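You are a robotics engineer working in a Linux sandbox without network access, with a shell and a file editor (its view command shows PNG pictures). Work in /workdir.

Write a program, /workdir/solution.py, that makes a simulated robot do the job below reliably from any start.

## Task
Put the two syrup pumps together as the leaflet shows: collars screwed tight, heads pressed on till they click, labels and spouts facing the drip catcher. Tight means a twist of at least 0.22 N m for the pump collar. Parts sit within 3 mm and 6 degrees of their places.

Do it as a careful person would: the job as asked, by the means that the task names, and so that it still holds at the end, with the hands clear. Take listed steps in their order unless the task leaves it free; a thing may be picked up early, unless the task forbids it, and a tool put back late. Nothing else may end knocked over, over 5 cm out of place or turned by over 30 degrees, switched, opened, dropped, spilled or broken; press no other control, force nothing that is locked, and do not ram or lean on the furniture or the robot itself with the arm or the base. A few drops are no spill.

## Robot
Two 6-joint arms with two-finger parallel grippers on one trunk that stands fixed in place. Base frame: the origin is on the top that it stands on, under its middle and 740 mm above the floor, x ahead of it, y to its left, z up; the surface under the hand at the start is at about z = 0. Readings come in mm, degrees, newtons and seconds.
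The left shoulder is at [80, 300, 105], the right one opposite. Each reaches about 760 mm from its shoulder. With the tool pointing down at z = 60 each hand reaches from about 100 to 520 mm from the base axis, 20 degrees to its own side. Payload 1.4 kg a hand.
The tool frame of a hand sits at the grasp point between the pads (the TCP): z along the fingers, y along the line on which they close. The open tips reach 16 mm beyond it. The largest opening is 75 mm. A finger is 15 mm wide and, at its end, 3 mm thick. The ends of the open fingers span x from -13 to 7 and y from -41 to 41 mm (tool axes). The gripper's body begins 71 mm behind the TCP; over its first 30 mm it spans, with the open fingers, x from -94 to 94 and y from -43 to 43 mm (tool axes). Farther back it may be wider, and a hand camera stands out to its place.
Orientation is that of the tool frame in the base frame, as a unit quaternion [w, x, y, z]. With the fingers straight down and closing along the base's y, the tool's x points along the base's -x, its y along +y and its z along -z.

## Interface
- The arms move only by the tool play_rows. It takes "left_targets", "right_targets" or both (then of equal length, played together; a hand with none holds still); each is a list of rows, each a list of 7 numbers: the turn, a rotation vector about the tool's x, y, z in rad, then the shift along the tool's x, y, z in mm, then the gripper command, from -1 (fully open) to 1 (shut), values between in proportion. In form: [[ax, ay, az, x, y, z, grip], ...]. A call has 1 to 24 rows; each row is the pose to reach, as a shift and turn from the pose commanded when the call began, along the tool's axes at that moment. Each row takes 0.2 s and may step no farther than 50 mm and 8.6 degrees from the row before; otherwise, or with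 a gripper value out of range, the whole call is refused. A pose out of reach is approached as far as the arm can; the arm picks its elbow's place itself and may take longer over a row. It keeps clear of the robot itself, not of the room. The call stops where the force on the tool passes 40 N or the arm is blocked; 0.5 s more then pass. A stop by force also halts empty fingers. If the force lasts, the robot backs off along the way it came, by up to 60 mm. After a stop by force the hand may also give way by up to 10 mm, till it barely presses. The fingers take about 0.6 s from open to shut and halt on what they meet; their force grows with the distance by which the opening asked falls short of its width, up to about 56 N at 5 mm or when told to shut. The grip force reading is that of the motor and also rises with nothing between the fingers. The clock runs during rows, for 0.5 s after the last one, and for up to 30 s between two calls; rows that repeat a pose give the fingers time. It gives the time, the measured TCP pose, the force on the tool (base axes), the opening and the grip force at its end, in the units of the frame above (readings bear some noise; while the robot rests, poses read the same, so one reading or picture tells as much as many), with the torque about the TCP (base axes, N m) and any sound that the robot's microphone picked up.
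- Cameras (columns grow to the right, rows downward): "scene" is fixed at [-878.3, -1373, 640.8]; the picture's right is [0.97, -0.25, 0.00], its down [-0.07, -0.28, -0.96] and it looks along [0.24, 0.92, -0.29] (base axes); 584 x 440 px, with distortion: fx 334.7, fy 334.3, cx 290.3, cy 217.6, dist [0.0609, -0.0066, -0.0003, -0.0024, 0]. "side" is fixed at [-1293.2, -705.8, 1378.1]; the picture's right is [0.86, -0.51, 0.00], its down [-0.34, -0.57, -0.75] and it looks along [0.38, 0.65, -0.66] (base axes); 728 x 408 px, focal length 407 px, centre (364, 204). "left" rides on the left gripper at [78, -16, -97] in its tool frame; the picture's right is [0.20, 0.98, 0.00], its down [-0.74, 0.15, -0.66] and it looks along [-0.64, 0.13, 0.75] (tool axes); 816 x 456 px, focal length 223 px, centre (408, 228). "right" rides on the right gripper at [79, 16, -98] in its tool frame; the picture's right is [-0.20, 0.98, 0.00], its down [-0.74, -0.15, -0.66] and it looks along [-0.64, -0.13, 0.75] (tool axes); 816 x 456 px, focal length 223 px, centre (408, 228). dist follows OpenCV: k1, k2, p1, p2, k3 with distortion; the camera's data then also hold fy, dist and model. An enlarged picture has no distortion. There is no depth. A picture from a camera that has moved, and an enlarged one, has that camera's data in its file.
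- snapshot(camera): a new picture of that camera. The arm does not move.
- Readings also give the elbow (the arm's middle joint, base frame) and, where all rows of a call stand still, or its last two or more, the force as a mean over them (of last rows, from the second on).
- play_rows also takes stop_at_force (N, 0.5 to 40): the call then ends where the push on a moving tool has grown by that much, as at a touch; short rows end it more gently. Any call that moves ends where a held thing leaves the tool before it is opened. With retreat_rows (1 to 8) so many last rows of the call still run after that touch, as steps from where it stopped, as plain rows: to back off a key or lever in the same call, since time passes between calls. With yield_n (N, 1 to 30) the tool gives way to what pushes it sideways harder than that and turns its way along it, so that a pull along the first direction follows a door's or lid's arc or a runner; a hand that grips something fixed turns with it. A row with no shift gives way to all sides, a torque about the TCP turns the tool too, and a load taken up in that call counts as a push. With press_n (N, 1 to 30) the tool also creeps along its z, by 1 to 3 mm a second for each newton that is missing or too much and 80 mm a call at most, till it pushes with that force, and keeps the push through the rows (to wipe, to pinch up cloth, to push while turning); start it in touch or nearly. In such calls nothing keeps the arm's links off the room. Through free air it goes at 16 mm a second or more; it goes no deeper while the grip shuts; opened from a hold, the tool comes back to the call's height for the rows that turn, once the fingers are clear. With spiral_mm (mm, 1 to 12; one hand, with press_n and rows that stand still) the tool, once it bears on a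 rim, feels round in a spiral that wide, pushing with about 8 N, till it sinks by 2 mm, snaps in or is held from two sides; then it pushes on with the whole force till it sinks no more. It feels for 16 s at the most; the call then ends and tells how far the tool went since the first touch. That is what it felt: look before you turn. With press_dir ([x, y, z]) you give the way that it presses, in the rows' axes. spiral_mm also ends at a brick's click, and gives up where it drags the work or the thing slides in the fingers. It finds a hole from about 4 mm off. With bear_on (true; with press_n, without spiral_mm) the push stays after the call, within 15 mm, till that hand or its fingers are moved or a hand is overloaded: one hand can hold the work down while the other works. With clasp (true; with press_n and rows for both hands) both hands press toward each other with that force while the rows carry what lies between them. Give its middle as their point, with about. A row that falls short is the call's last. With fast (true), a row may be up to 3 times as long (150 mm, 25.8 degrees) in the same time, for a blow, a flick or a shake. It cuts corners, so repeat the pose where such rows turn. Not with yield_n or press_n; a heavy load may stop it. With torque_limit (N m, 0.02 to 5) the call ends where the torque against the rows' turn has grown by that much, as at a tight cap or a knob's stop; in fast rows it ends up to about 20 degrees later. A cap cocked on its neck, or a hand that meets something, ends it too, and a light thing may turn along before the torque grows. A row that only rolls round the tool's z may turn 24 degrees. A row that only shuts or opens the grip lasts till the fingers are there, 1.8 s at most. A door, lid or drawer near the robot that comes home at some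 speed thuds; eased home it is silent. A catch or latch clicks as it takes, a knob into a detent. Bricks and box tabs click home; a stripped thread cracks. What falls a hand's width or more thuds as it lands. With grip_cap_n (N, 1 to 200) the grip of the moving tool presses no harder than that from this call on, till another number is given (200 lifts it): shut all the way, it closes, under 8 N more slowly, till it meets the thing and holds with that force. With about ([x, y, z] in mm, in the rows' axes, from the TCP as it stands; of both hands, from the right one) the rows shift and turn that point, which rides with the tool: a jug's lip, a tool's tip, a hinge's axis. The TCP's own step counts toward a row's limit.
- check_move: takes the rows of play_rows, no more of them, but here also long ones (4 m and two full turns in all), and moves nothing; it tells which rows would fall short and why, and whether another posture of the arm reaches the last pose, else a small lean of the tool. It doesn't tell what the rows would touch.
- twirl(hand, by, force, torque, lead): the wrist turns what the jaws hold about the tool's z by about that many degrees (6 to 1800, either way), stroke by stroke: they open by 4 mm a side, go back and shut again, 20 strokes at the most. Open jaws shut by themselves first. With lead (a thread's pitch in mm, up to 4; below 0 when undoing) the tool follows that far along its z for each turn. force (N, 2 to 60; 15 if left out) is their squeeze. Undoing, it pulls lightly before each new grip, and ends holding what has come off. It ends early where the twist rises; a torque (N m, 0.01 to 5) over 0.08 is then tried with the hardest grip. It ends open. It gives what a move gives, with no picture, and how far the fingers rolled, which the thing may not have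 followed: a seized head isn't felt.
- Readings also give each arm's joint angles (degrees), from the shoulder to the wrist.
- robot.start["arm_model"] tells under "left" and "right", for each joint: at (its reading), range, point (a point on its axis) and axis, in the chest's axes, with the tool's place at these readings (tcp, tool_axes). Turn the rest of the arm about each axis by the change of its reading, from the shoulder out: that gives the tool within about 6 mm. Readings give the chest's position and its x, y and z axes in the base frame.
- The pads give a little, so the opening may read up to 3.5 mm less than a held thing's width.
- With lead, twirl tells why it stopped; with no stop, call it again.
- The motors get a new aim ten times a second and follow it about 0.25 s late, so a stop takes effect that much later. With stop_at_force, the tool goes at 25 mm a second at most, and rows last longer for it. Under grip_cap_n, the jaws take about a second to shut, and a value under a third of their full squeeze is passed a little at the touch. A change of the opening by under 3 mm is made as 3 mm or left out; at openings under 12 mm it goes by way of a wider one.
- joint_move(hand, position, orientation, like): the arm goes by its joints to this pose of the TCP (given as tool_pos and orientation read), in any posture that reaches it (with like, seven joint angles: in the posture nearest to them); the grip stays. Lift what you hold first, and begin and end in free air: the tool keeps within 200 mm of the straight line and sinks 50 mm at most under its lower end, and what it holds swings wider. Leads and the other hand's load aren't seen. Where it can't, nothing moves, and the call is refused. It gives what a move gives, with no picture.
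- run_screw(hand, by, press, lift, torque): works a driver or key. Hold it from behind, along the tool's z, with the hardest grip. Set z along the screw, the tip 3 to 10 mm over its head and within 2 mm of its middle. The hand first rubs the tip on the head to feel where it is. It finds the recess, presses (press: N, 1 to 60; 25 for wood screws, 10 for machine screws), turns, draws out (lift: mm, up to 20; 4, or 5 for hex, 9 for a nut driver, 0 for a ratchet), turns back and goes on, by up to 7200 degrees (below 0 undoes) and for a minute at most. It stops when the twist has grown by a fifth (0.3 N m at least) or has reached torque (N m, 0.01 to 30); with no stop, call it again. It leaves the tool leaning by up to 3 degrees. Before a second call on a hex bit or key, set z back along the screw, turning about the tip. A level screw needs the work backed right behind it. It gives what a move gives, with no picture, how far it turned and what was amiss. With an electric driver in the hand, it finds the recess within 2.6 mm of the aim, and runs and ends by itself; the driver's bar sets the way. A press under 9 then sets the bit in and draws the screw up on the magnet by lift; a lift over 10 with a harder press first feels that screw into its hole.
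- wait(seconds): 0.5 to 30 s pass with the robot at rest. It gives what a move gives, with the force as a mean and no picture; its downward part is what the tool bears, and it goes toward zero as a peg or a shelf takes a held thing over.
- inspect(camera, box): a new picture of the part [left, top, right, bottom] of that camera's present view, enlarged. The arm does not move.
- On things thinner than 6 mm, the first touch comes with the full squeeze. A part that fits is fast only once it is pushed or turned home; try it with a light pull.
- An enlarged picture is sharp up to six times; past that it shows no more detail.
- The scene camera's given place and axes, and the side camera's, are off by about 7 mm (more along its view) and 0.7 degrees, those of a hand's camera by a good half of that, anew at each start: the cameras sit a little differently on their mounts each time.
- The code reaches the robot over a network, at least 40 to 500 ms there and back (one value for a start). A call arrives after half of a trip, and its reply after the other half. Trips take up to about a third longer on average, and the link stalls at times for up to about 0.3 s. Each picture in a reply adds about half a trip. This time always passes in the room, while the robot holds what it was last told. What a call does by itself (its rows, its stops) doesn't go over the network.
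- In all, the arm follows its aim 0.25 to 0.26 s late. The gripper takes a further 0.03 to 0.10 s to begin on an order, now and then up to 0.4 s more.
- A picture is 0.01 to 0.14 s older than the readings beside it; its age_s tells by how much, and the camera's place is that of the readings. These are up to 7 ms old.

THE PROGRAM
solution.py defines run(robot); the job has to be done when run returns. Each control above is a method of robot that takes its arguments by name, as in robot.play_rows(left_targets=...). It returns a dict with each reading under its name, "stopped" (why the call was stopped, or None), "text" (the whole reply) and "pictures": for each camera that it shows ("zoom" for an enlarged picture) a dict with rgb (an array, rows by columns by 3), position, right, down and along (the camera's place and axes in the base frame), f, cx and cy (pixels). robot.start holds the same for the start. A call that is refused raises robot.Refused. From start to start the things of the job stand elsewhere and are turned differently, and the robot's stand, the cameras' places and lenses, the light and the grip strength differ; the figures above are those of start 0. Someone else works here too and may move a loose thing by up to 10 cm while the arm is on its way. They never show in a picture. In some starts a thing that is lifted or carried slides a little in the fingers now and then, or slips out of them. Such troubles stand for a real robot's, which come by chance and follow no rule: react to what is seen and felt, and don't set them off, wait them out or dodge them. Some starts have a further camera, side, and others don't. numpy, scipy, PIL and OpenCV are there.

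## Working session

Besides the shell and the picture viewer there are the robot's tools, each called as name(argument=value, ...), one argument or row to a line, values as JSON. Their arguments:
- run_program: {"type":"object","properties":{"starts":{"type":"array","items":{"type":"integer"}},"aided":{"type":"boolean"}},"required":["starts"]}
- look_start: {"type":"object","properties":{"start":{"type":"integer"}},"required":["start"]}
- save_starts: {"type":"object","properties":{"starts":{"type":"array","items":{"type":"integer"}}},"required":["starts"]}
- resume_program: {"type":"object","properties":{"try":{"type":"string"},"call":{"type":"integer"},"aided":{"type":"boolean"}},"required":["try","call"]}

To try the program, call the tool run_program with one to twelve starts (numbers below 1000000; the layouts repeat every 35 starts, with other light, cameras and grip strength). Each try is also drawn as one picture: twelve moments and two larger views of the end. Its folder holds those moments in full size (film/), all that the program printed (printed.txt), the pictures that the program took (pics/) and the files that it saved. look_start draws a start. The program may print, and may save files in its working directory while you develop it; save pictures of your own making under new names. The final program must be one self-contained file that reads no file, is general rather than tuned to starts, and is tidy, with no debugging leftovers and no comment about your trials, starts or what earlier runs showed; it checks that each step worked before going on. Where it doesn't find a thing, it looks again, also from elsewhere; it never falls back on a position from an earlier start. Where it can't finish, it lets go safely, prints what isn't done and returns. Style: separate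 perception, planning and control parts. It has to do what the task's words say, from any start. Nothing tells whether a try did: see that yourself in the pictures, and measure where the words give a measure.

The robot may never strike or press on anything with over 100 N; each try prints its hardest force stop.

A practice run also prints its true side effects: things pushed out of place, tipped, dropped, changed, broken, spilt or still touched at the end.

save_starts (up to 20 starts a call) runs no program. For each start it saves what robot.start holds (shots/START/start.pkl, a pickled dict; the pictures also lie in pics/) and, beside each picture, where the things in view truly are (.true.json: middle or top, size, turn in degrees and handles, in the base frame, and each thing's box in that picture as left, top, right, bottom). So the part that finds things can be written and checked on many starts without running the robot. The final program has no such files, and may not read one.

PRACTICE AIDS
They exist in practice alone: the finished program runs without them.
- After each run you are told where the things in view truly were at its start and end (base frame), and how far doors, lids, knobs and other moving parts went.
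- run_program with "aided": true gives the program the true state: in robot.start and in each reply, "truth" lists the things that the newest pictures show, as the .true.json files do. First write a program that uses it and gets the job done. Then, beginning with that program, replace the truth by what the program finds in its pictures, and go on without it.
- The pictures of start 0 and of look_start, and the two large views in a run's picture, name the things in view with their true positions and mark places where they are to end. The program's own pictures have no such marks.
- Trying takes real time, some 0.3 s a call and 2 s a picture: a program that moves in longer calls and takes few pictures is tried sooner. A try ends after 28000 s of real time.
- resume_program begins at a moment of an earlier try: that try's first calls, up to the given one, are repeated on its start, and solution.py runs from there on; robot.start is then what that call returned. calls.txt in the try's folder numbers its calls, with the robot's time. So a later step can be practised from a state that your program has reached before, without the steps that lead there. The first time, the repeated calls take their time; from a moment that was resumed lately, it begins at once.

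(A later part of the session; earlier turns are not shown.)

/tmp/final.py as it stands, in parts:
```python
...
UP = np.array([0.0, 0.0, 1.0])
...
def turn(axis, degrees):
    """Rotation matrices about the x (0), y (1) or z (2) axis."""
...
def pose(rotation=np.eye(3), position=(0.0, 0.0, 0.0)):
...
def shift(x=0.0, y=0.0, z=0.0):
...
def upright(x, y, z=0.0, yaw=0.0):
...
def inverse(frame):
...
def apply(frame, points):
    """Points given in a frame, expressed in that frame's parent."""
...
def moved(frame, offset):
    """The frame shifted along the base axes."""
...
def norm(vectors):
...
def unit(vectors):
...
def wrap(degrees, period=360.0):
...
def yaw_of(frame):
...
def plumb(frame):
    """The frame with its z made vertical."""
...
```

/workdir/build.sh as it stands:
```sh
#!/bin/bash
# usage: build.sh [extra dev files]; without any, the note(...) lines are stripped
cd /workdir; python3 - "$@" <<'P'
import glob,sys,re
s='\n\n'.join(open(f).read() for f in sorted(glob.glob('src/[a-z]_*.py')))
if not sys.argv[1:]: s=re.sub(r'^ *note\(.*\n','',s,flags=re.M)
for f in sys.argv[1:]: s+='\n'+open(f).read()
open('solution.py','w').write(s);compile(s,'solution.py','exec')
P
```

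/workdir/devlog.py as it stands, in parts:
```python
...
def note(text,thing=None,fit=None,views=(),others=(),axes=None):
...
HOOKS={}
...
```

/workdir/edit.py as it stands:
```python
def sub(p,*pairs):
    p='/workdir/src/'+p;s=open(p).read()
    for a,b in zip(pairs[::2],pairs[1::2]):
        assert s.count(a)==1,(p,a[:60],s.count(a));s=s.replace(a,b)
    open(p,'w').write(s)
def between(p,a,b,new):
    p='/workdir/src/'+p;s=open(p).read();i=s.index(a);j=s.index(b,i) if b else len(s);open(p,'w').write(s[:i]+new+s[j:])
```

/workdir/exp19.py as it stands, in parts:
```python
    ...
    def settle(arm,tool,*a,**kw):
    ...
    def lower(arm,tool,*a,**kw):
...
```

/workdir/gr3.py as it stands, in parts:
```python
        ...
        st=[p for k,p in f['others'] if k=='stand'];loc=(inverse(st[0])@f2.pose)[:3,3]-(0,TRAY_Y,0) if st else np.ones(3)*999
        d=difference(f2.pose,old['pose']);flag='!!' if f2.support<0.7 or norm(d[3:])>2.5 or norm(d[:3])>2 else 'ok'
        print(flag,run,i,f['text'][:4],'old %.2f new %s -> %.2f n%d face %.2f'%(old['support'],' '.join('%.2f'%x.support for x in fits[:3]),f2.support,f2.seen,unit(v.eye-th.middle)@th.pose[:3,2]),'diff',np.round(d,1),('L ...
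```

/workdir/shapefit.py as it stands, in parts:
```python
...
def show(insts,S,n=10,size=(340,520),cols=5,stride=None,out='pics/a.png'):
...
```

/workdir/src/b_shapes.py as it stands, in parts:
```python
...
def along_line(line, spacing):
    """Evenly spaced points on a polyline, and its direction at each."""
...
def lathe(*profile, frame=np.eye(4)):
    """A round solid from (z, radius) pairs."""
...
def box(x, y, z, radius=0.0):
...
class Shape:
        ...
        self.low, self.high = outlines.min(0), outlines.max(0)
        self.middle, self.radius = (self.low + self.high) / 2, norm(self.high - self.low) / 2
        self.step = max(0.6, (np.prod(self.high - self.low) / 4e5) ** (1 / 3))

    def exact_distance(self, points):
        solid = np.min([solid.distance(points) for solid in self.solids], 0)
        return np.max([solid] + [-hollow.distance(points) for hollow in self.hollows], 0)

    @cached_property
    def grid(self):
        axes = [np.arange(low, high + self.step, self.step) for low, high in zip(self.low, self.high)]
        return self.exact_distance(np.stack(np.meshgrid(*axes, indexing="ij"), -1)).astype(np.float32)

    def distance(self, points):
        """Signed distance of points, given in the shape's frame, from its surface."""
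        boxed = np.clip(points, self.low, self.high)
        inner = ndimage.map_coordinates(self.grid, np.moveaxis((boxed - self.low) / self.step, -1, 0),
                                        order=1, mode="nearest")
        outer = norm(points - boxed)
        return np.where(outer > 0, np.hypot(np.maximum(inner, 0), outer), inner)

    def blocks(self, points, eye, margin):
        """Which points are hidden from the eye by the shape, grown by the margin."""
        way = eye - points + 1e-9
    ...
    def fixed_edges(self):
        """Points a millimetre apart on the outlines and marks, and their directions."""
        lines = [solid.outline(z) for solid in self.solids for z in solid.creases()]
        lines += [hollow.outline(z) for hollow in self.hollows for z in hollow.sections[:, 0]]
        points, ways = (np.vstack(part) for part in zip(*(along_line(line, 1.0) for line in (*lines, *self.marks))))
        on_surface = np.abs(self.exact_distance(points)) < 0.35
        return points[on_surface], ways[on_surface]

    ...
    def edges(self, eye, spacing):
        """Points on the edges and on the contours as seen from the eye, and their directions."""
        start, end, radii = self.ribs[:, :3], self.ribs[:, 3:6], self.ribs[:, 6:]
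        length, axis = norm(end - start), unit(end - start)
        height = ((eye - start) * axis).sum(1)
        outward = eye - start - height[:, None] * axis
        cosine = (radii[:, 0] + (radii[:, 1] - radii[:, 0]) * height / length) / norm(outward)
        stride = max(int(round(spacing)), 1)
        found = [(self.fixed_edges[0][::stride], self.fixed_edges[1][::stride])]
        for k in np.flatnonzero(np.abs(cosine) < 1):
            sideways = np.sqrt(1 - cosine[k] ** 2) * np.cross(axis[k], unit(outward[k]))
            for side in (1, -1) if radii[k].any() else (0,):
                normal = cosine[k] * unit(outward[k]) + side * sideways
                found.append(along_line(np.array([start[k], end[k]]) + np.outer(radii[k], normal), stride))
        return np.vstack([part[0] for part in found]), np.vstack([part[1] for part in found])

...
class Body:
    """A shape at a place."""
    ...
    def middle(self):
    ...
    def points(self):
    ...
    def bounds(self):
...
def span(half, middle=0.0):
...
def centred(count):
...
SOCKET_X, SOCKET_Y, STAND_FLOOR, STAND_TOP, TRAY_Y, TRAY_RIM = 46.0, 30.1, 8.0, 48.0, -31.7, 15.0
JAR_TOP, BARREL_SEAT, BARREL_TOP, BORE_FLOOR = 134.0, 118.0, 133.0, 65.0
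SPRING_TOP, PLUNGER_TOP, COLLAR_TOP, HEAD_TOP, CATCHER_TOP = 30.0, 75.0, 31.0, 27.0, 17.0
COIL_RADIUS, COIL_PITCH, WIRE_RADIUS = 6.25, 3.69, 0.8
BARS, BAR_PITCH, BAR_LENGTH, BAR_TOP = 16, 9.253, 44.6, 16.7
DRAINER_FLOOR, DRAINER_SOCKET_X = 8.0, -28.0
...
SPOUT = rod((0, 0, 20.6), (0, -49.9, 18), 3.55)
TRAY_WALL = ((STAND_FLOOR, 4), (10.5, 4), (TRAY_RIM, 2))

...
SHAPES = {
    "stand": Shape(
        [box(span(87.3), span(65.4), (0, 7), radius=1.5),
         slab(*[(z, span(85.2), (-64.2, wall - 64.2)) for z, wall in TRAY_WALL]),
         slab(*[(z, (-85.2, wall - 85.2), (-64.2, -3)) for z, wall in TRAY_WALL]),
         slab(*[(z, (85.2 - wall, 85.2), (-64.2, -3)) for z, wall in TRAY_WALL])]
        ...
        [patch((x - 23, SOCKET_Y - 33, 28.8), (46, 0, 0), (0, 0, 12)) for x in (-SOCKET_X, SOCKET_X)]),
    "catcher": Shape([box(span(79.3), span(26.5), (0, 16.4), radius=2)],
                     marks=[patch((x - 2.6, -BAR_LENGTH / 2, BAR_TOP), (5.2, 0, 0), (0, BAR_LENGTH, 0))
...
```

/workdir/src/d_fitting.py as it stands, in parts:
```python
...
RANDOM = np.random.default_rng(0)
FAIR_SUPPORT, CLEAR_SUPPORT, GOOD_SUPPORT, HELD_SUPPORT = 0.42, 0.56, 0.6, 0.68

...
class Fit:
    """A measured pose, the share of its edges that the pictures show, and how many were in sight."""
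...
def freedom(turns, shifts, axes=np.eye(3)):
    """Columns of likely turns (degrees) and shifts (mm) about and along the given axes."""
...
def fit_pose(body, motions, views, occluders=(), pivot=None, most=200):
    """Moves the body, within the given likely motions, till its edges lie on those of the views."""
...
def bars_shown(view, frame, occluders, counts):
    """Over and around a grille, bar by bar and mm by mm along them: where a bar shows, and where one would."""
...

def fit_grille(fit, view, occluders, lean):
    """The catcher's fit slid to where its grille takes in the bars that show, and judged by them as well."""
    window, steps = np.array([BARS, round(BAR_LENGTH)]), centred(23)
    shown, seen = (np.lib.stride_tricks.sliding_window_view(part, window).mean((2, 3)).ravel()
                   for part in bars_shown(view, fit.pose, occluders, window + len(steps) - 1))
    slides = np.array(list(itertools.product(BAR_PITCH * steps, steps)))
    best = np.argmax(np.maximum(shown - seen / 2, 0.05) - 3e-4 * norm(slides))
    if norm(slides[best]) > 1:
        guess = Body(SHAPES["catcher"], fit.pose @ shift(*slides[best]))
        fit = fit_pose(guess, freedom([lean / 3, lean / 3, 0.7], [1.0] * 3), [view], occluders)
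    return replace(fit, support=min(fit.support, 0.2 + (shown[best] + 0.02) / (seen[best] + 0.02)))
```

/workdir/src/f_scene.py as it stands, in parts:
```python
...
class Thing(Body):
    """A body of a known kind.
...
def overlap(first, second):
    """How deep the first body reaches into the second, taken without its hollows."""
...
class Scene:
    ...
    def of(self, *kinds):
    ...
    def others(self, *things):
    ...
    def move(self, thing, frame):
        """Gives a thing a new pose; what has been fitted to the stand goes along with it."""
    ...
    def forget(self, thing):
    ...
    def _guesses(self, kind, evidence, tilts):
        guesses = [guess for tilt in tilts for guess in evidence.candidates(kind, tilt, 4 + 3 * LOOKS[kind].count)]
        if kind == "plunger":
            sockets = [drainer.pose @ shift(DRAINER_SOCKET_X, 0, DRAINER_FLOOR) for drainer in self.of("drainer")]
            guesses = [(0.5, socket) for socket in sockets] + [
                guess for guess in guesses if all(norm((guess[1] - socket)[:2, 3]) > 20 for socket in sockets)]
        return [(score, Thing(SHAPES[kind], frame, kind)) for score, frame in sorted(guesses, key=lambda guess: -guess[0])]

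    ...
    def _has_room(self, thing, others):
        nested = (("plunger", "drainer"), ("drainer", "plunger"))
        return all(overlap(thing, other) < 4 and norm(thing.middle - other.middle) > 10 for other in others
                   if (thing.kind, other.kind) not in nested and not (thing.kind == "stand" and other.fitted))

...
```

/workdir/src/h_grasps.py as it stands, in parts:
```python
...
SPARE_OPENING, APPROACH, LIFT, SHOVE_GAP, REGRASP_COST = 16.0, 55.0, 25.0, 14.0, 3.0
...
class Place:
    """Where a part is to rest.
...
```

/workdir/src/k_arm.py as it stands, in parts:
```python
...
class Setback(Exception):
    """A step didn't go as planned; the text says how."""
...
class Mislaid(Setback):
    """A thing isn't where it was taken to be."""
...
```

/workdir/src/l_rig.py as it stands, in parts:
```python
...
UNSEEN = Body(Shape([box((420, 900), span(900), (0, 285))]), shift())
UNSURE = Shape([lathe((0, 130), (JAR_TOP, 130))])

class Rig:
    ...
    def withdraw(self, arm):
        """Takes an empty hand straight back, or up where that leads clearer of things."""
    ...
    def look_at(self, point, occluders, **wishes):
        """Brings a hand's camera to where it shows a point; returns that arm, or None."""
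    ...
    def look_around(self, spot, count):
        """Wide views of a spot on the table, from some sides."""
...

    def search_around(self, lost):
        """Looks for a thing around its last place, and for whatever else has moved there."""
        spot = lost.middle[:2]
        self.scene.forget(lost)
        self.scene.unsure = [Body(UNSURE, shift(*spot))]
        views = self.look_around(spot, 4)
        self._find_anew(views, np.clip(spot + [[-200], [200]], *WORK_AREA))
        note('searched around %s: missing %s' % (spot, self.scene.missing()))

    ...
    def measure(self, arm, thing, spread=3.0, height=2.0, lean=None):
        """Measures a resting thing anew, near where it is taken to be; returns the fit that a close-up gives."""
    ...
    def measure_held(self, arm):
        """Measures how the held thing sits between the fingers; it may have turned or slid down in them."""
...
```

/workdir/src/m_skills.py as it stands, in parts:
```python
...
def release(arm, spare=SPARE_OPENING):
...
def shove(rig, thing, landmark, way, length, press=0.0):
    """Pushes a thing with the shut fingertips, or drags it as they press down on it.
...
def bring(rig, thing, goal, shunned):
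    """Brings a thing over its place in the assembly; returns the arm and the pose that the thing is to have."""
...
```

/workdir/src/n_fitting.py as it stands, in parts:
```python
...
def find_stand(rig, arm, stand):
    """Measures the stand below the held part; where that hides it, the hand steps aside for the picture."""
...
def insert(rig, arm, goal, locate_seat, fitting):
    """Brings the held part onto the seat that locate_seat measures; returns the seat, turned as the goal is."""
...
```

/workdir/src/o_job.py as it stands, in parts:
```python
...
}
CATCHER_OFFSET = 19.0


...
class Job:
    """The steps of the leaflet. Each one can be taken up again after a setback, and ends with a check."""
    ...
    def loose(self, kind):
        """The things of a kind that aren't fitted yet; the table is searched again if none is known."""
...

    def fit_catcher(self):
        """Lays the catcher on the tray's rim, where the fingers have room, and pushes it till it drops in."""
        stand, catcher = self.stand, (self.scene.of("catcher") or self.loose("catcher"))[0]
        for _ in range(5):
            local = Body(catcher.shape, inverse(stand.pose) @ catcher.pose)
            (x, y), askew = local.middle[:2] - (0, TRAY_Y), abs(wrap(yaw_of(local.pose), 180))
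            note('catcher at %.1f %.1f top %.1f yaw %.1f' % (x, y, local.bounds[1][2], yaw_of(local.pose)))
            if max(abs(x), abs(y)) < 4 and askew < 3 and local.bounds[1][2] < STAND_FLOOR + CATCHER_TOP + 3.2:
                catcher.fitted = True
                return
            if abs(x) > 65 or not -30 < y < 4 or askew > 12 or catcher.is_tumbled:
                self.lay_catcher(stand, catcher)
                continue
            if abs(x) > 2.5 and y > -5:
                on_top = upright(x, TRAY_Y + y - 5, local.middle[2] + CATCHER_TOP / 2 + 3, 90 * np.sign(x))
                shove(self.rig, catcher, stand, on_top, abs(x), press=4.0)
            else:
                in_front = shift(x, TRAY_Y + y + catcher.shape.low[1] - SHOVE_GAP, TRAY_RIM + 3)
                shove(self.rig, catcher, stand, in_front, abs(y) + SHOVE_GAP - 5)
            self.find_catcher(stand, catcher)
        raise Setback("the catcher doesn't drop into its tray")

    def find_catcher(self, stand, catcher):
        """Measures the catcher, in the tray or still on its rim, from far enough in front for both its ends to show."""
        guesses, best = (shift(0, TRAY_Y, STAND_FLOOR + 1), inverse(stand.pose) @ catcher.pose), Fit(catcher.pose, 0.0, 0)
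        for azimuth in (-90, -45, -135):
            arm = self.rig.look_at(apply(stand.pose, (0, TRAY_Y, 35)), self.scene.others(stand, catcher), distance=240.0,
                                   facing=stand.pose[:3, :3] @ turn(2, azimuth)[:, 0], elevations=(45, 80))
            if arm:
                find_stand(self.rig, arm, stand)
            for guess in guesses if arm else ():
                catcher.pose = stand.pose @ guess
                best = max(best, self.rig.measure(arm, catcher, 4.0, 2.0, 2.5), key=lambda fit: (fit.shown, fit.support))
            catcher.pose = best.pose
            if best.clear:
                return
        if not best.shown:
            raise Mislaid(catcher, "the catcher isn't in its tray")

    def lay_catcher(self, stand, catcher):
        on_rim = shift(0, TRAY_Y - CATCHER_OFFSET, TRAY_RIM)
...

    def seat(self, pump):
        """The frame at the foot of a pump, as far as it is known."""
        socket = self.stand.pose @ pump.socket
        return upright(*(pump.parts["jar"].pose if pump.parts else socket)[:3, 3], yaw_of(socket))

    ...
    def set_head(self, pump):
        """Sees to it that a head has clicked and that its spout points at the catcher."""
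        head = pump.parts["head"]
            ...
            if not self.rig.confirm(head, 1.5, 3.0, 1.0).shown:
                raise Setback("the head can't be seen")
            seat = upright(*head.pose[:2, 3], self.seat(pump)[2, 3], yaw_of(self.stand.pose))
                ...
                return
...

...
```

```bash
cd /workdir && export OMP_NUM_THREADS=1 && cat > /tmp/e.py <<'E'
import sys;sys.path.insert(0,'/workdir')
from edit import *
sub('b_shapes.py','16, 9.253, 44.6, 16.7','16, 9.253, 44.1, 17.9','box(span(79.3), span(26.5)','box(span(79.8), span(26.5)',
'''        """Points a millimetre apart on the outlines and marks, and their directions."""''','''        """Points a millimetre apart on the outlines, and their directions."""''',
'for line in (*lines, *self.marks))))','for line in lines)))',
'''    @cached_property
    def ribs(self):
        return np.array([rib''','''    @cached_property
    def mark_edges(self):
        """For each mark: points a millimetre apart on its outline, their directions, and the way it faces."""
        return [(*along_line(mark, 1.0), unit(np.cross(*np.diff(mark[:3], axis=0)))) for mark in self.marks]

    @cached_property
    def ribs(self):
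        return np.array([rib''',
'''        for k in np.flatnonzero(np.abs(cosine) < 1):
''','''        for points, ways, normal in self.mark_edges:
            plain = np.flatnonzero(unit(eye - points) @ normal > 0.3)[::stride]
            found.append((points[plain], ways[plain]))
        for k in np.flatnonzero(np.abs(cosine) < 1):
''','"""Points on the edges and on the contours as seen from the eye, and their directions."""','"""Points on the edges, contours and marks as seen from the eye, and their directions."""')
between('d_fitting.py','def fit_grille(',None,'''def fit_grille(fit, view, occluders, lean):
    """The catcher's fit, or a better one where its grille takes in more of the bars that show; without bars it is poor."""
    window, steps = np.array([BARS, round(BAR_LENGTH)]), centred(23)
    shown, seen = (np.lib.stride_tricks.sliding_window_view(part, window).mean((2, 3)).ravel()
                   for part in bars_shown(view, fit.pose, occluders, window + len(steps) - 1))
    slides = np.array(list(itertools.product(BAR_PITCH * steps, steps)))
    best = np.argmax(np.maximum(shown - seen / 4, 0.05) - 3e-4 * norm(slides))
    if norm(slides[best]) > 1:
        guess = Body(SHAPES["catcher"], fit.pose @ shift(*slides[best]))
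        slid = fit_pose(guess, freedom([lean / 3, lean / 3, 0.7], [1.0] * 3), [view], occluders)
        fit = max(fit, slid, key=lambda fit: fit.support)
    return replace(fit, support=min(fit.support, 0.15 + 1.5 * (shown[best] + 0.02) / (seen[best] + 0.02)))
''')
E
python3 /tmp/e.py; sed -i 's/f2.support<0.7 or norm(d\[3:\])>2.5 or norm(d\[:3\])>2/f2.support<0.75 or norm(d[3:])>3 or norm(d[:3])>3.5/' gr3.py
R=$(ls -d runs/02[0-9]_start* runs/03[0-9]_start* | sed 's/runs.//' ); (timeout 550 python3 gr3.py $(echo $R | cut -d' ' -f1-52) > /tmp/a2.txt 2>&1 &) ; timeout 550 python3 gr3.py $(echo $R | cut -d' ' -f53-120) > /tmp/b2.txt 2>&1; sleep 5; cat /tmp/a2.txt /tmp/b2.txt | cut -c1-2 | sort | uniq -c;  cat /tmp/a2.txt /tmp/b2.txt | grep -v "^ok" | grep -v " 03[789]_" | sed 's/_start/_/; s/  */ /g; s/new.*->//' | cut -c4-120; echo; cat /tmp/b2.txt | grep " 03[789]_.*meas.*LOC" | sed 's/_start/_/; s/  */ /g; s/meas.*->//; s/n[0-9]* face.*LOC//; s/ [0-9.]*s$//' | cut -c4-60 | paste - - -
```

```text
     81 !!
    540 ok
021_71 4 held old 0.74  0.75 n152 face -0.58 diff [-0.1 0.2 0. 0.5 0. -0.2] z 30.1 0.0s
021_75 12 meas old 0.70  0.87 n301 face 0.87 diff [ 3.1 -0.5 -0. 3.5 0.1 0.3] LOC [-0.3 0.9 7.6] 0.1s
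023_76 0 meas old 0.25  0.11 n299 face 0.81 diff [ 0.1 0. 0.1 -0.8 4.3 -0.9] z -0.6 0.1s
023_78 12 meas old 0.73  0.89 n276 face 0.84 diff [ 0.5 1. 0.3 3.9 -0.5 -1.2] LOC [-0.8 1. 7.7] 0.1s
027_113 9 held old 0.70  0.87 n289 face 0.66 diff [ 1.6 3.9 0.2 -0.9 0.9 -0.9] LOC [ 1. -20.9 38. ] 0.1s
027_116 1 meas old 0.19  0.84 n288 face 0.80 diff [ 0.2 1.9 0.6 -54.6 8.8 -2.3] z -0.5 0.2s
035_117 0 meas old 0.48  0.95 n286 face 0.82 diff [ -0. 0.2 0. -53.7 16. -0. ] z -0.5 1.1s
035_117 2 meas old 0.42  0.91 n289 face 0.76 diff [ -0. 0.3 0. -53.7 16.1 -0.2] z -0.6 0.2s
035_117 4 held old 0.46  0.88 n274 face 0.69 diff [ -0.1 0.6 -0.2 -54. 15.7 0.2] z 19.5 0.6s
035_117 11 held old 0.49  0.85 n274 face 0.69 diff [-23.1 -1.8 1.2 1.2 44.9 -1.6] LOC [-54.6 -21.1 38. ] 0.5s
035_117 19 held old 0.54  0.48 n225 face 0.37 diff [ 7.4 -1. -0.3 -0.1 5.2 -6. ] LOC [ -1.6 -19.8 31.4] 0.5s
035_117 29 meas old 0.50  0.67 n295 face 0.86 diff [-0.2 11.1 4.2 -0.5 53.8 3.8] LOC [-60.4 -8.7 14.8] 0.2s
035_117 33 meas old 0.53  0.68 n296 face 0.86 diff [-1.9 6.8 3.9 1.6 61.2 7.1] LOC [-61.9 -7.5 16.7] 0.2s
035_117 37 meas old 0.48  0.91 n300 face 0.86 diff [ 3.7 4.3 0.6 -1.7 60.1 6.5] LOC [-62.1 -4. 13.9] 0.3s
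035_118 1 meas old 0.03  0.02 n299 face 0.76 diff [-0. -0. -0.4 0.2 0.5 -0.5] z -0.6 0.1s
036_124 5 held old 0.72  0.86 n294 face 0.69 diff [-0.4 -5.8 -0. 0.7 -9.7 -2.7] LOC [ -0.5 -19.3 33.8] 0.1s
036_124 19 meas old 0.53  0.92 n323 face 0.70 diff [ 2.4 -2.3 3.5 1.4 -24.9 -2.5] LOC [-1.6 0.9 7.9] 0.2s
036_124 21 meas old 0.60  0.92 n327 face 0.65 diff [ 0.7 -2.1 0.7 1.4 -6.1 -1.6] LOC [-1.6 1.1 7.8] 0.1s
036_141 1 meas old 0.31  0.11 n300 face 0.75 diff [ 0.3 -0.1 -2.2 -81.6 14.7 0.4] z 0.0 0.1s
036_141 5 meas old 0.62  0.71 n299 face 0.48 diff [ 0.4 -0.7 -2.6 -0.6 0.4 1. ] z -1.8 0.1s
036_141 6 meas old 0.64  0.65 n287 face 0.39 diff [ 0.4 -0.3 -0.1 0.1 0.1 0.5] z -2.3 0.1s
036_89 9 held old 0.69  0.84 n290 face 0.70 diff [ 0.5 -0.1 0.1 0.5 1.5 3.2] LOC [ -0.9 -20.8 38.2] 0.1s
036_89 13 held old 0.68  0.72 n289 face 0.71 diff [-0.5 -0.2 0.2 0.2 -0.3 1.4] LOC [ -1.2 -18.9 35.9] 0.1s

037_147 12  0.93  [-0.6 0.8 7.2]	037_147 13  0.48  [53.1 -8.2 8.9]	037_148 9  0.86  [ 8.1 1.2 10.2]
037_148 11  0.89  [17.4 0.9 10.8]	037_148 16  0.87  [-0.6 0.3 7.4]	037_148 18  0.88  [-0.6 0.3 7.4]
037_149 14  0.90  [0.2 1.2 7. ]	037_149 15  0.91  [0.2 1.2 7. ]	037_151 9  0.90  [ 5.6 2.4 10.5]
037_151 11  0.74  [ 5.6 -2.7 10.5]	037_151 15  0.90  [0.2 2. 7.4]	037_151 16  0.90  [0.2 2. 7.3]
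037_152 9  0.91  [ 7.7 0.5 10.8]	037_152 11  0.91  [ 7.7 0.4 10.8]	037_152 14  0.85  [ 6.6 -0. 10.9]
037_152 19  0.91  [ 6.1 2.2 10.6]	037_152 21  0.91  [ 6.1 2. 10.8]	037_152 26  0.87  [-0.8 2.3 6.9]
037_152 27  0.88  [-0.9 2.3 7. ]	037_153 9  0.80  [-9.3 1.6 10.7]	037_153 11  0.82  [-9.3 1.6 10.7]
037_153 13  0.37  [10.4 -8. 22.1]	037_153 16  0.30  [75.1 -6. 18.3]	037_153 21  0.80  [-9.5 1.4 11.1]
037_153 23  0.41  [53.6 -0.6 8.7]	037_153 27  0.88  [0.8 1.2 7.1]	037_153 28  0.89  [0.8 1.9 7.1]
037_154 9  0.90  [0.1 0.9 6.8]	037_154 10  0.56  [53.4 -1.2 9.1]	037_155 9  0.87  [-0.4 1. 7.3]
037_155 10  0.86  [-0.4 0.9 7.3]	038_148 9  0.89  [-0.4 1.2 6.4]	038_148 10  0.71  [-0.4 -7.4 6.6]
038_151 10  0.90  [-32.1 0.3 11.1]	038_151 13  0.90  [-32.1 0.3 11.1]	038_151 18  0.91  [ 0.8 -1.6 7. ]
038_151 19  0.86  [ 0.8 -0.9 7.2]	038_152 9  0.91  [-0.1 0.6 6.7]	038_152 10  0.91  [-0.1 0.6 6.7]
038_153 9  0.87  [ 6.9 0.8 10.2]	038_153 12  0.83  [ 6.9 0.9 10.4]	038_153 15  0.86  [-1.1 1.4 7.2]
038_153 16  0.86  [-1.1 1.5 7.2]	038_156 9  0.90  [ 8.2 2.1 10.2]	038_156 11  0.87  [ 8.2 1.8 10.3]
038_156 14  0.93  [8.1 1.1 9.9]	038_156 16  0.90  [ 8.2 1.2 10.1]	038_156 20  0.88  [-1. 2.1 7. ]
038_156 21  0.88  [-1. 2.1 7. ]	038_157 9  0.92  [ 6.3 1.9 10.1]	038_157 11  0.90  [ 6.4 2. 10.2]
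038_158 14  0.89  [-0.5 2.1 6.8]	038_158 15  0.88  [-0.5 2.1 6.8]	039_151 9  0.89  [ 8.5 0.4 10.3]
039_151 10  0.89  [ 8.4 0.3 10.3]	039_151 14  0.91  [ 8.2 1.2 10.4]	039_151 15  0.91  [ 8.2 1.2 10.4]
039_151 19  0.90  [-0.2 0.2 7. ]	039_151 20  0.90  [-0.2 0.2 6.9]	039_153 10  0.90  [18.1 2. 11.2]
039_153 12  0.89  [18. 1.7 11.3]	039_153 16  0.91  [ 0.1 -0. 7.2]	039_153 17  0.91  [ 0.1 -0. 7.2]
039_156 9  0.92  [-29.7 0.4 11.1]	039_156 12  0.92  [-29.6 0.4 11.2]	039_156 15  0.94  [-29.6 0.8 11.4]
039_156 20  0.89  [-4.2 1.8 10.6]	039_156 21  0.86  [-4.2 1.7 10.7]	039_156 25  0.90  [-0.1 1.8 7. ]
039_156 26  0.90  [-0.1 1.8 7. ]	039_157 14  0.90  [-0.1 1.6 6.5]	039_157 16  0.85  [-0.1 1.5 6.5]
039_157 20  0.90  [-0.1 1.6 6.7]	039_157 21  0.89  [-0.1 2.3 6.7]	
```

```bash
cd /workdir && export OMP_NUM_THREADS=1 && grep -n "CATCHER_TOP\|\.fitted" src/*.py | cut -c1-170 && sed -n 1,32p src/n_fitting.py && grep -n "def route" -A42 src/g_paths.py && grep -n "def viewpoints" -A30 src/*.py | cut -d- -f3- | cut -c1-150
```

```text
src/b_shapes.py:226:SPRING_TOP, PLUNGER_TOP, COLLAR_TOP, HEAD_TOP, CATCHER_TOP = 30.0, 75.0, 31.0, 27.0, 17.0
src/f_scene.py:136:            if part.fitted:
src/f_scene.py:191:                   if (thing.kind, other.kind) not in nested and not (thing.kind == "stand" and other.fitted))
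src/f_scene.py:237:        doubted = [thing for thing in self.of(*list(LOOKS)[1:]) if not thing.fitted
src/l_rig.py:181:        if thing.kind == "collar" and not thing.fitted:
src/m_skills.py:36:    fit, vouched = rig.measure(arm, thing), thing.fitted or thing.refound or rig.arms[OTHER[arm.hand]].held is thing
src/o_job.py:30:        thing.pose, thing.fitted = seat @ shift(z=height), True
src/o_job.py:34:        self.parts.pop(role).fitted = False
src/o_job.py:79:                if isinstance(setback, Mislaid) and not setback.thing.fitted:
src/o_job.py:85:            if arm.held and not arm.held.fitted:
src/o_job.py:99:            things = [thing for thing in self.scene.of(kind) if not thing.fitted]
src/o_job.py:117:            if max(abs(x), abs(y)) < 4 and askew < 3 and local.bounds[1][2] < STAND_FLOOR + CATCHER_TOP + 3.2:
src/o_job.py:118:                catcher.fitted = True
src/o_job.py:124:                on_top = upright(x, TRAY_Y + y - 5, local.middle[2] + CATCHER_TOP / 2 + 3, 90 * np.sign(x))
# ======================================================================================
# Control: fitting, screwing and pressing
# ======================================================================================

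THREAD_PITCH, COLLAR_TIGHT, HEAD_HOME = 4.0, 123.8, 176.5
TIGHT_TWIST, TWIST_DOUBT = 0.22, 0.1


@dataclass(frozen=True)
class Fitting:
    """How a part goes down onto its seat; heights are those of the part's foot in the seat's frame.

    It first meets the seat at entry, is let go at release and comes to rest at rest. It counts as in
    when it has come within slack of release. Its point at the height guide has to be steered best,
    toward the top of the last of the parts in over.
    """
    entry: float
    release: float
    rest: float
    slack: float
    over: tuple = ()
    guide: float = 0.0
    spare: float = SPARE_OPENING
    clicks: bool = False

    def place(self, seat):
        return Place(seat @ shift(z=self.rest), self.release - self.rest, self.entry + 14 - self.rest, True, self.spare)


def trial_offsets(toward):
    """Sideways offsets to try in turn, first along the camera's line of sight, where pictures tell least."""
    ahead = unit(toward * (1, 1, 0))
171:    def route(self, start, goal):
172-        """Postures that lead clear of everything from start to goal, or None."""
173-        ends = np.array([start, goal])
174-        heights = (CARRY_HEIGHT, CARRY_HEIGHT) if self.load else (CRUISE_HEIGHT, 60.0)
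175-        for margin, height, count in zip((PATH_MARGIN, PATH_MARGIN, 8.0), (*heights, 0.0), (120, 300, 900)):
176-            allowed, stops = self._rule(ends, margin, height), self._stops(start, goal, count)
177-            path = self._search(ends, allowed)
178-            if path is None:
179-                path = self._search(np.vstack([ends, stops[allowed(stops)]]), allowed)
180-            if path is not None:
181-                return path
182-        return None
src/h_grasps.py:389:def viewpoints(space, start, point, occluders, facing=None, distance=200.0, elevations=(20, 70)):
    """Postures from which the camera shows a point, the most convenient first.

    facing is a level direction from the point toward the camera, if that matters.
    """
    count, hand = 1500, space.model.hand
    azimuth = RANDOM.uniform(0, 360, count) if facing is None else (
        np.degrees(np.arctan2(facing[1], facing[0])) + RANDOM.uniform(-60, 60, count))
    sight = (turn(2, azimuth) @ turn(1, -90 - RANDOM.uniform(*elevations, count)) @ turn(2, RANDOM.uniform(0, 360, count)))
    off_middle = turn(1, RANDOM.uniform(-25, 25, count)) @ turn(0, -RANDOM.uniform(14, 26, count))
    cameras = pose(sight @ off_middle, point - sight[..., 2] * distance * RANDOM.uniform(0.85, 1.3, (count, 1)))
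    joints = space.postures(cameras @ inverse(space.model.mount()))
    keep = np.flatnonzero(np.isfinite(joints).all(1))
    keep = keep[~hidden_from(cameras[keep, :3, 3], point, occluders)]
    keep = keep[space.clearance(joints[keep]) > 20]
    costs = posture_cost(hand, joints[keep]) + np.abs(joints[keep] - start).max(1) / 80
    if facing is not None:
        costs += 4 * (1 + unit(sight[keep, :2, 2]) @ facing[:2])
    return [(costs[k], joints[keep[k]]) for k in np.argsort(costs)[:6]]
```

```bash
cd /workdir && export OMP_NUM_THREADS=1 && cat > /tmp/e.py <<'E'
import sys;sys.path.insert(0,'/workdir')
from edit import *
sub('b_shapes.py','16, 9.253, 44.1, 17.9','16, 9.253, 44.1, 17.5','span(26.5), (0, 16.4)','span(26.5), (0, 16)',
'SPRING_TOP, PLUNGER_TOP, COLLAR_TOP, HEAD_TOP, CATCHER_TOP = 30.0, 75.0, 31.0, 27.0, 17.0','SPRING_TOP, PLUNGER_TOP, COLLAR_TOP, HEAD_TOP = 30.0, 75.0, 31.0, 27.0',
'TRAY_WALL = ','IN_TRAY, ON_RIM = shift(0, TRAY_Y, STAND_FLOOR), shift(0, TRAY_Y - 19, TRAY_RIM)\nTRAY_WALL = ')
sub('f_scene.py','''        return [(score, Thing(SHAPES[kind]''','''        if kind == "catcher" and self.lost:
            guesses += [(0.5, stand.pose @ place) for stand in self.of("stand") for place in (IN_TRAY, ON_RIM)]
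        return [(score, Thing(SHAPES[kind]''',
'''        nested = (("plunger", "drainer"), ("drainer", "plunger"))
''','''        nested = ({"plunger", "drainer"}, {"catcher", "stand"})
''','if (thing.kind, other.kind) not in nested','if {thing.kind, other.kind} not in nested')
sub('o_job.py','CATCHER_OFFSET = 19.0\n','','''                if isinstance(setback, Mislaid) and not setback.thing.fitted:
''','''                if isinstance(setback, Mislaid):
''','''raise Setback("the head can't be seen")''','''raise Mislaid(head, "the head isn't where it was")''')
between('o_job.py','    def fit_catcher(','    def seat(','''    def fit_catcher(self):
        """Lays the catcher on the tray's rim, where the fingers have room, and pushes it till it drops in."""
        stand, catcher = self.stand, self.loose("catcher")[0]
        for _ in range(5):
            local = inverse(stand.pose @ IN_TRAY) @ catcher.pose
            (x, y, z), askew = local[:3, 3], abs(wrap(yaw_of(local), 180))
            note('catcher at %.1f %.1f %.1f yaw %.1f' % (x, y, z, yaw_of(local)))
            if abs(x) < 3 and abs(y) < 4 and z < 2.3 and askew < 3:
                catcher.fitted = True
                return
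            if abs(x) > 65 or not -30 < y < 6 or askew > 12 or catcher.is_tumbled:
                self.lay_catcher(stand, catcher)
                continue
            if abs(x) > 2.5 and y > -5:
                on_top = IN_TRAY @ upright(x, y - 5, z + BAR_TOP + 3, 90 * np.sign(x))
                shove(self.rig, catcher, stand, on_top, abs(x), press=4.0)
            else:
                in_front = shift(x, TRAY_Y + y + catcher.shape.low[1] - SHOVE_GAP, TRAY_RIM + 3)
                shove(self.rig, catcher, stand, in_front, abs(y) + SHOVE_GAP - 5)
            self.find_catcher(stand, catcher)
        raise Setback("the catcher doesn't drop into its tray")

    def find_catcher(self, stand, catcher):
        """Measures the catcher, in the tray or still on its rim, from far enough in front for both its ends to show."""
        guesses, best = (IN_TRAY, inverse(stand.pose) @ catcher.pose), Fit(catcher.pose, 0.0, 0)
        for azimuth in (-90, -45, -135):
            arm = self.rig.look_at(apply(stand.pose, (0, TRAY_Y, 35)), self.scene.others(stand, catcher), distance=240.0,
                                   facing=stand.pose[:3, :3] @ turn(2, azimuth)[:, 0], elevations=(45, 80))
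            if arm:
                find_stand(self.rig, arm, stand)
            for guess in guesses if arm else ():
                catcher.pose = stand.pose @ guess
                best = max(best, self.rig.measure(arm, catcher, 4.0, 2.0, 2.5), key=lambda fit: (fit.shown, fit.support))
            catcher.pose = best.pose
            if best.shown and best.support > GRILLE_SUPPORT:
                return
        if not best.shown:
            raise Mislaid(catcher, "the catcher isn't in its tray")

    def lay_catcher(self, stand, catcher):
        arm, goal = bring(self.rig, catcher, Place(plumb(stand.pose @ ON_RIM), final=True, spare=9), self.shunned)
        on_rim = inverse(plumb(stand.pose)) @ goal
        for gap in (20, 10):
            self.rig.measure_held(arm)
            find_stand(self.rig, arm, stand)
            goal = plumb(stand.pose) @ on_rim
            arm.settle(moved(goal, UP * gap) @ inverse(arm.load))
        arm.lower(moved(goal, UP * -3) @ inverse(arm.load), 1.5, steered=5)
        release(arm, 9)
        catcher.pose = goal
        self.rig.withdraw(arm)

''')
sub('d_fitting.py','FAIR_SUPPORT, CLEAR_SUPPORT, GOOD_SUPPORT, HELD_SUPPORT = 0.42, 0.56, 0.6, 0.68','FAIR_SUPPORT, CLEAR_SUPPORT, GOOD_SUPPORT, HELD_SUPPORT, GRILLE_SUPPORT = 0.42, 0.56, 0.6, 0.68, 0.76')
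between('l_rig.py','    def search_around(','        views = self.look_around(spot, 4)','''    def search_around(self, lost):
        """Looks for a thing around its last place, and for whatever else has moved there; a fitted one goes with the stand."""
        spot, assembled = lost.middle[:2], lost.fitted or lost.kind == "stand"
        top = max([JAR_TOP] + [thing.bounds[1][2] for thing in self.scene.things if thing.fitted and assembled])
        self.scene.unsure = [Body(UNSURE, shift(*spot, top))]
        if not lost.fitted:
            self.scene.forget(lost)
''')
sub('l_rig.py','lathe((0, 130), (JAR_TOP, 130))','lathe((-220, 130), (0, 130))')
E
python3 /tmp/e.py; cat res.sh; cat exp10.py; ./build.sh devlog.py && timeout 500 python3 mock.py 008_start0 2>&1 | tail -5 | cut -c1-200
```

```text
#!/bin/bash
# usage: res.sh run checkpoint [exp file]  -> builds solution.py that resumes there; prints the call number
cd /workdir; python3 - "$1" "$2" <<'P'
import sys,pickle,base64
b=open(f'runs/{sys.argv[1]}/state_{sys.argv[2]}.pkl','rb').read();open('/tmp/state.py','w').write('STATE=%r\n'%base64.b64encode(b).decode());print('call',pickle.loads(b)['n'])
P
./build.sh devlog.py /tmp/state.py $3
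# dev: the program lets things fall on purpose, to exercise the recovery
_pending={}
def _plan_drops(job):
    rng=np.random.default_rng(int(abs(job.rig.arms['left'].reading[0,3]*10+job.rig.arms['right'].reading[2,3]*1000)))
    kinds=list(rng.choice(['barrel','spring','plunger','catcher'],2,replace=False,p=[.3,.3,.3,.1]))+['collar','head']
    for k in kinds: _pending[k]=0.0 if rng.random()<0.45 else rng.uniform(0.1,0.8)
    note('DROPS %s'%_pending)
HOOKS['first']=_plan_drops
def _drop(arm):
    thing=arm.held;_pending.pop(thing.kind);note('DROP %s at %s'%(thing.kind,thing.middle))
    arm.open(arm.opening+7);arm._play(np.array([arm.aim]*3))
    raise Mislaid(thing,f"the {thing.kind} was let fall")
_lift0,_follow0=lift,Arm.follow
def lift(rig,arm):
    _lift0(rig,arm)
    if _pending.get(arm.held.kind)==0: _drop(arm)
def _follow(self,path):
    if self.held and _pending.get(self.held.kind):
        _follow0(self,path[:max(int(len(path)*_pending[self.held.kind]),2)]);_drop(self)
    _follow0(self,path)
Arm.follow=_follow
Both pumps are assembled.
008_start0 sim 1409 s, 553 calls, cpu 63 s
```

```bash
cd /workdir && cat > exp20.py <<'E'
# dev: the program's belief of the stand is shifted on purpose, to exercise the recovery
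_rng=[None]
def _shift(job,extra=()):
    S=job.rig.scene;st=job.stand;rng=_rng[0]
    for _ in range(30):
        d=turn(2,rng.uniform(0,360))[:,0]*rng.uniform(30,70);b=Body(st.shape,moved(st.pose,d))
        if all(overlap(b,t)<0.1 and overlap(t,b)<0.1 for t in S.others(st,*extra) if not t.fitted): break
    else: return
    S.move(st,b.pose)
    for t in extra: t.pose=moved(t.pose,d)
    note('SHIFTED by %s'%d)
def _first(job):
    rng=_rng[0]=np.random.default_rng(int(abs(job.rig.arms['left'].reading[0,3]*10+job.rig.arms['right'].reading[2,3]*1000)))
    for k in (rng.integers(1,6),rng.integers(6,10),rng.choice([10,12]),rng.integers(13,17)): HOOKS[int(k)]=_shift
HOOKS['first']=_first
_lay=Job.lay_catcher;_cnt=[0]
def lay(self,stand,catcher):
    _lay(self,stand,catcher);_cnt[0]+=1
    if _cnt[0]==1: _shift(self,[catcher])
Job.lay_catcher=lay
E
./build.sh devlog.py exp20.py
```

```text
(no output)
```

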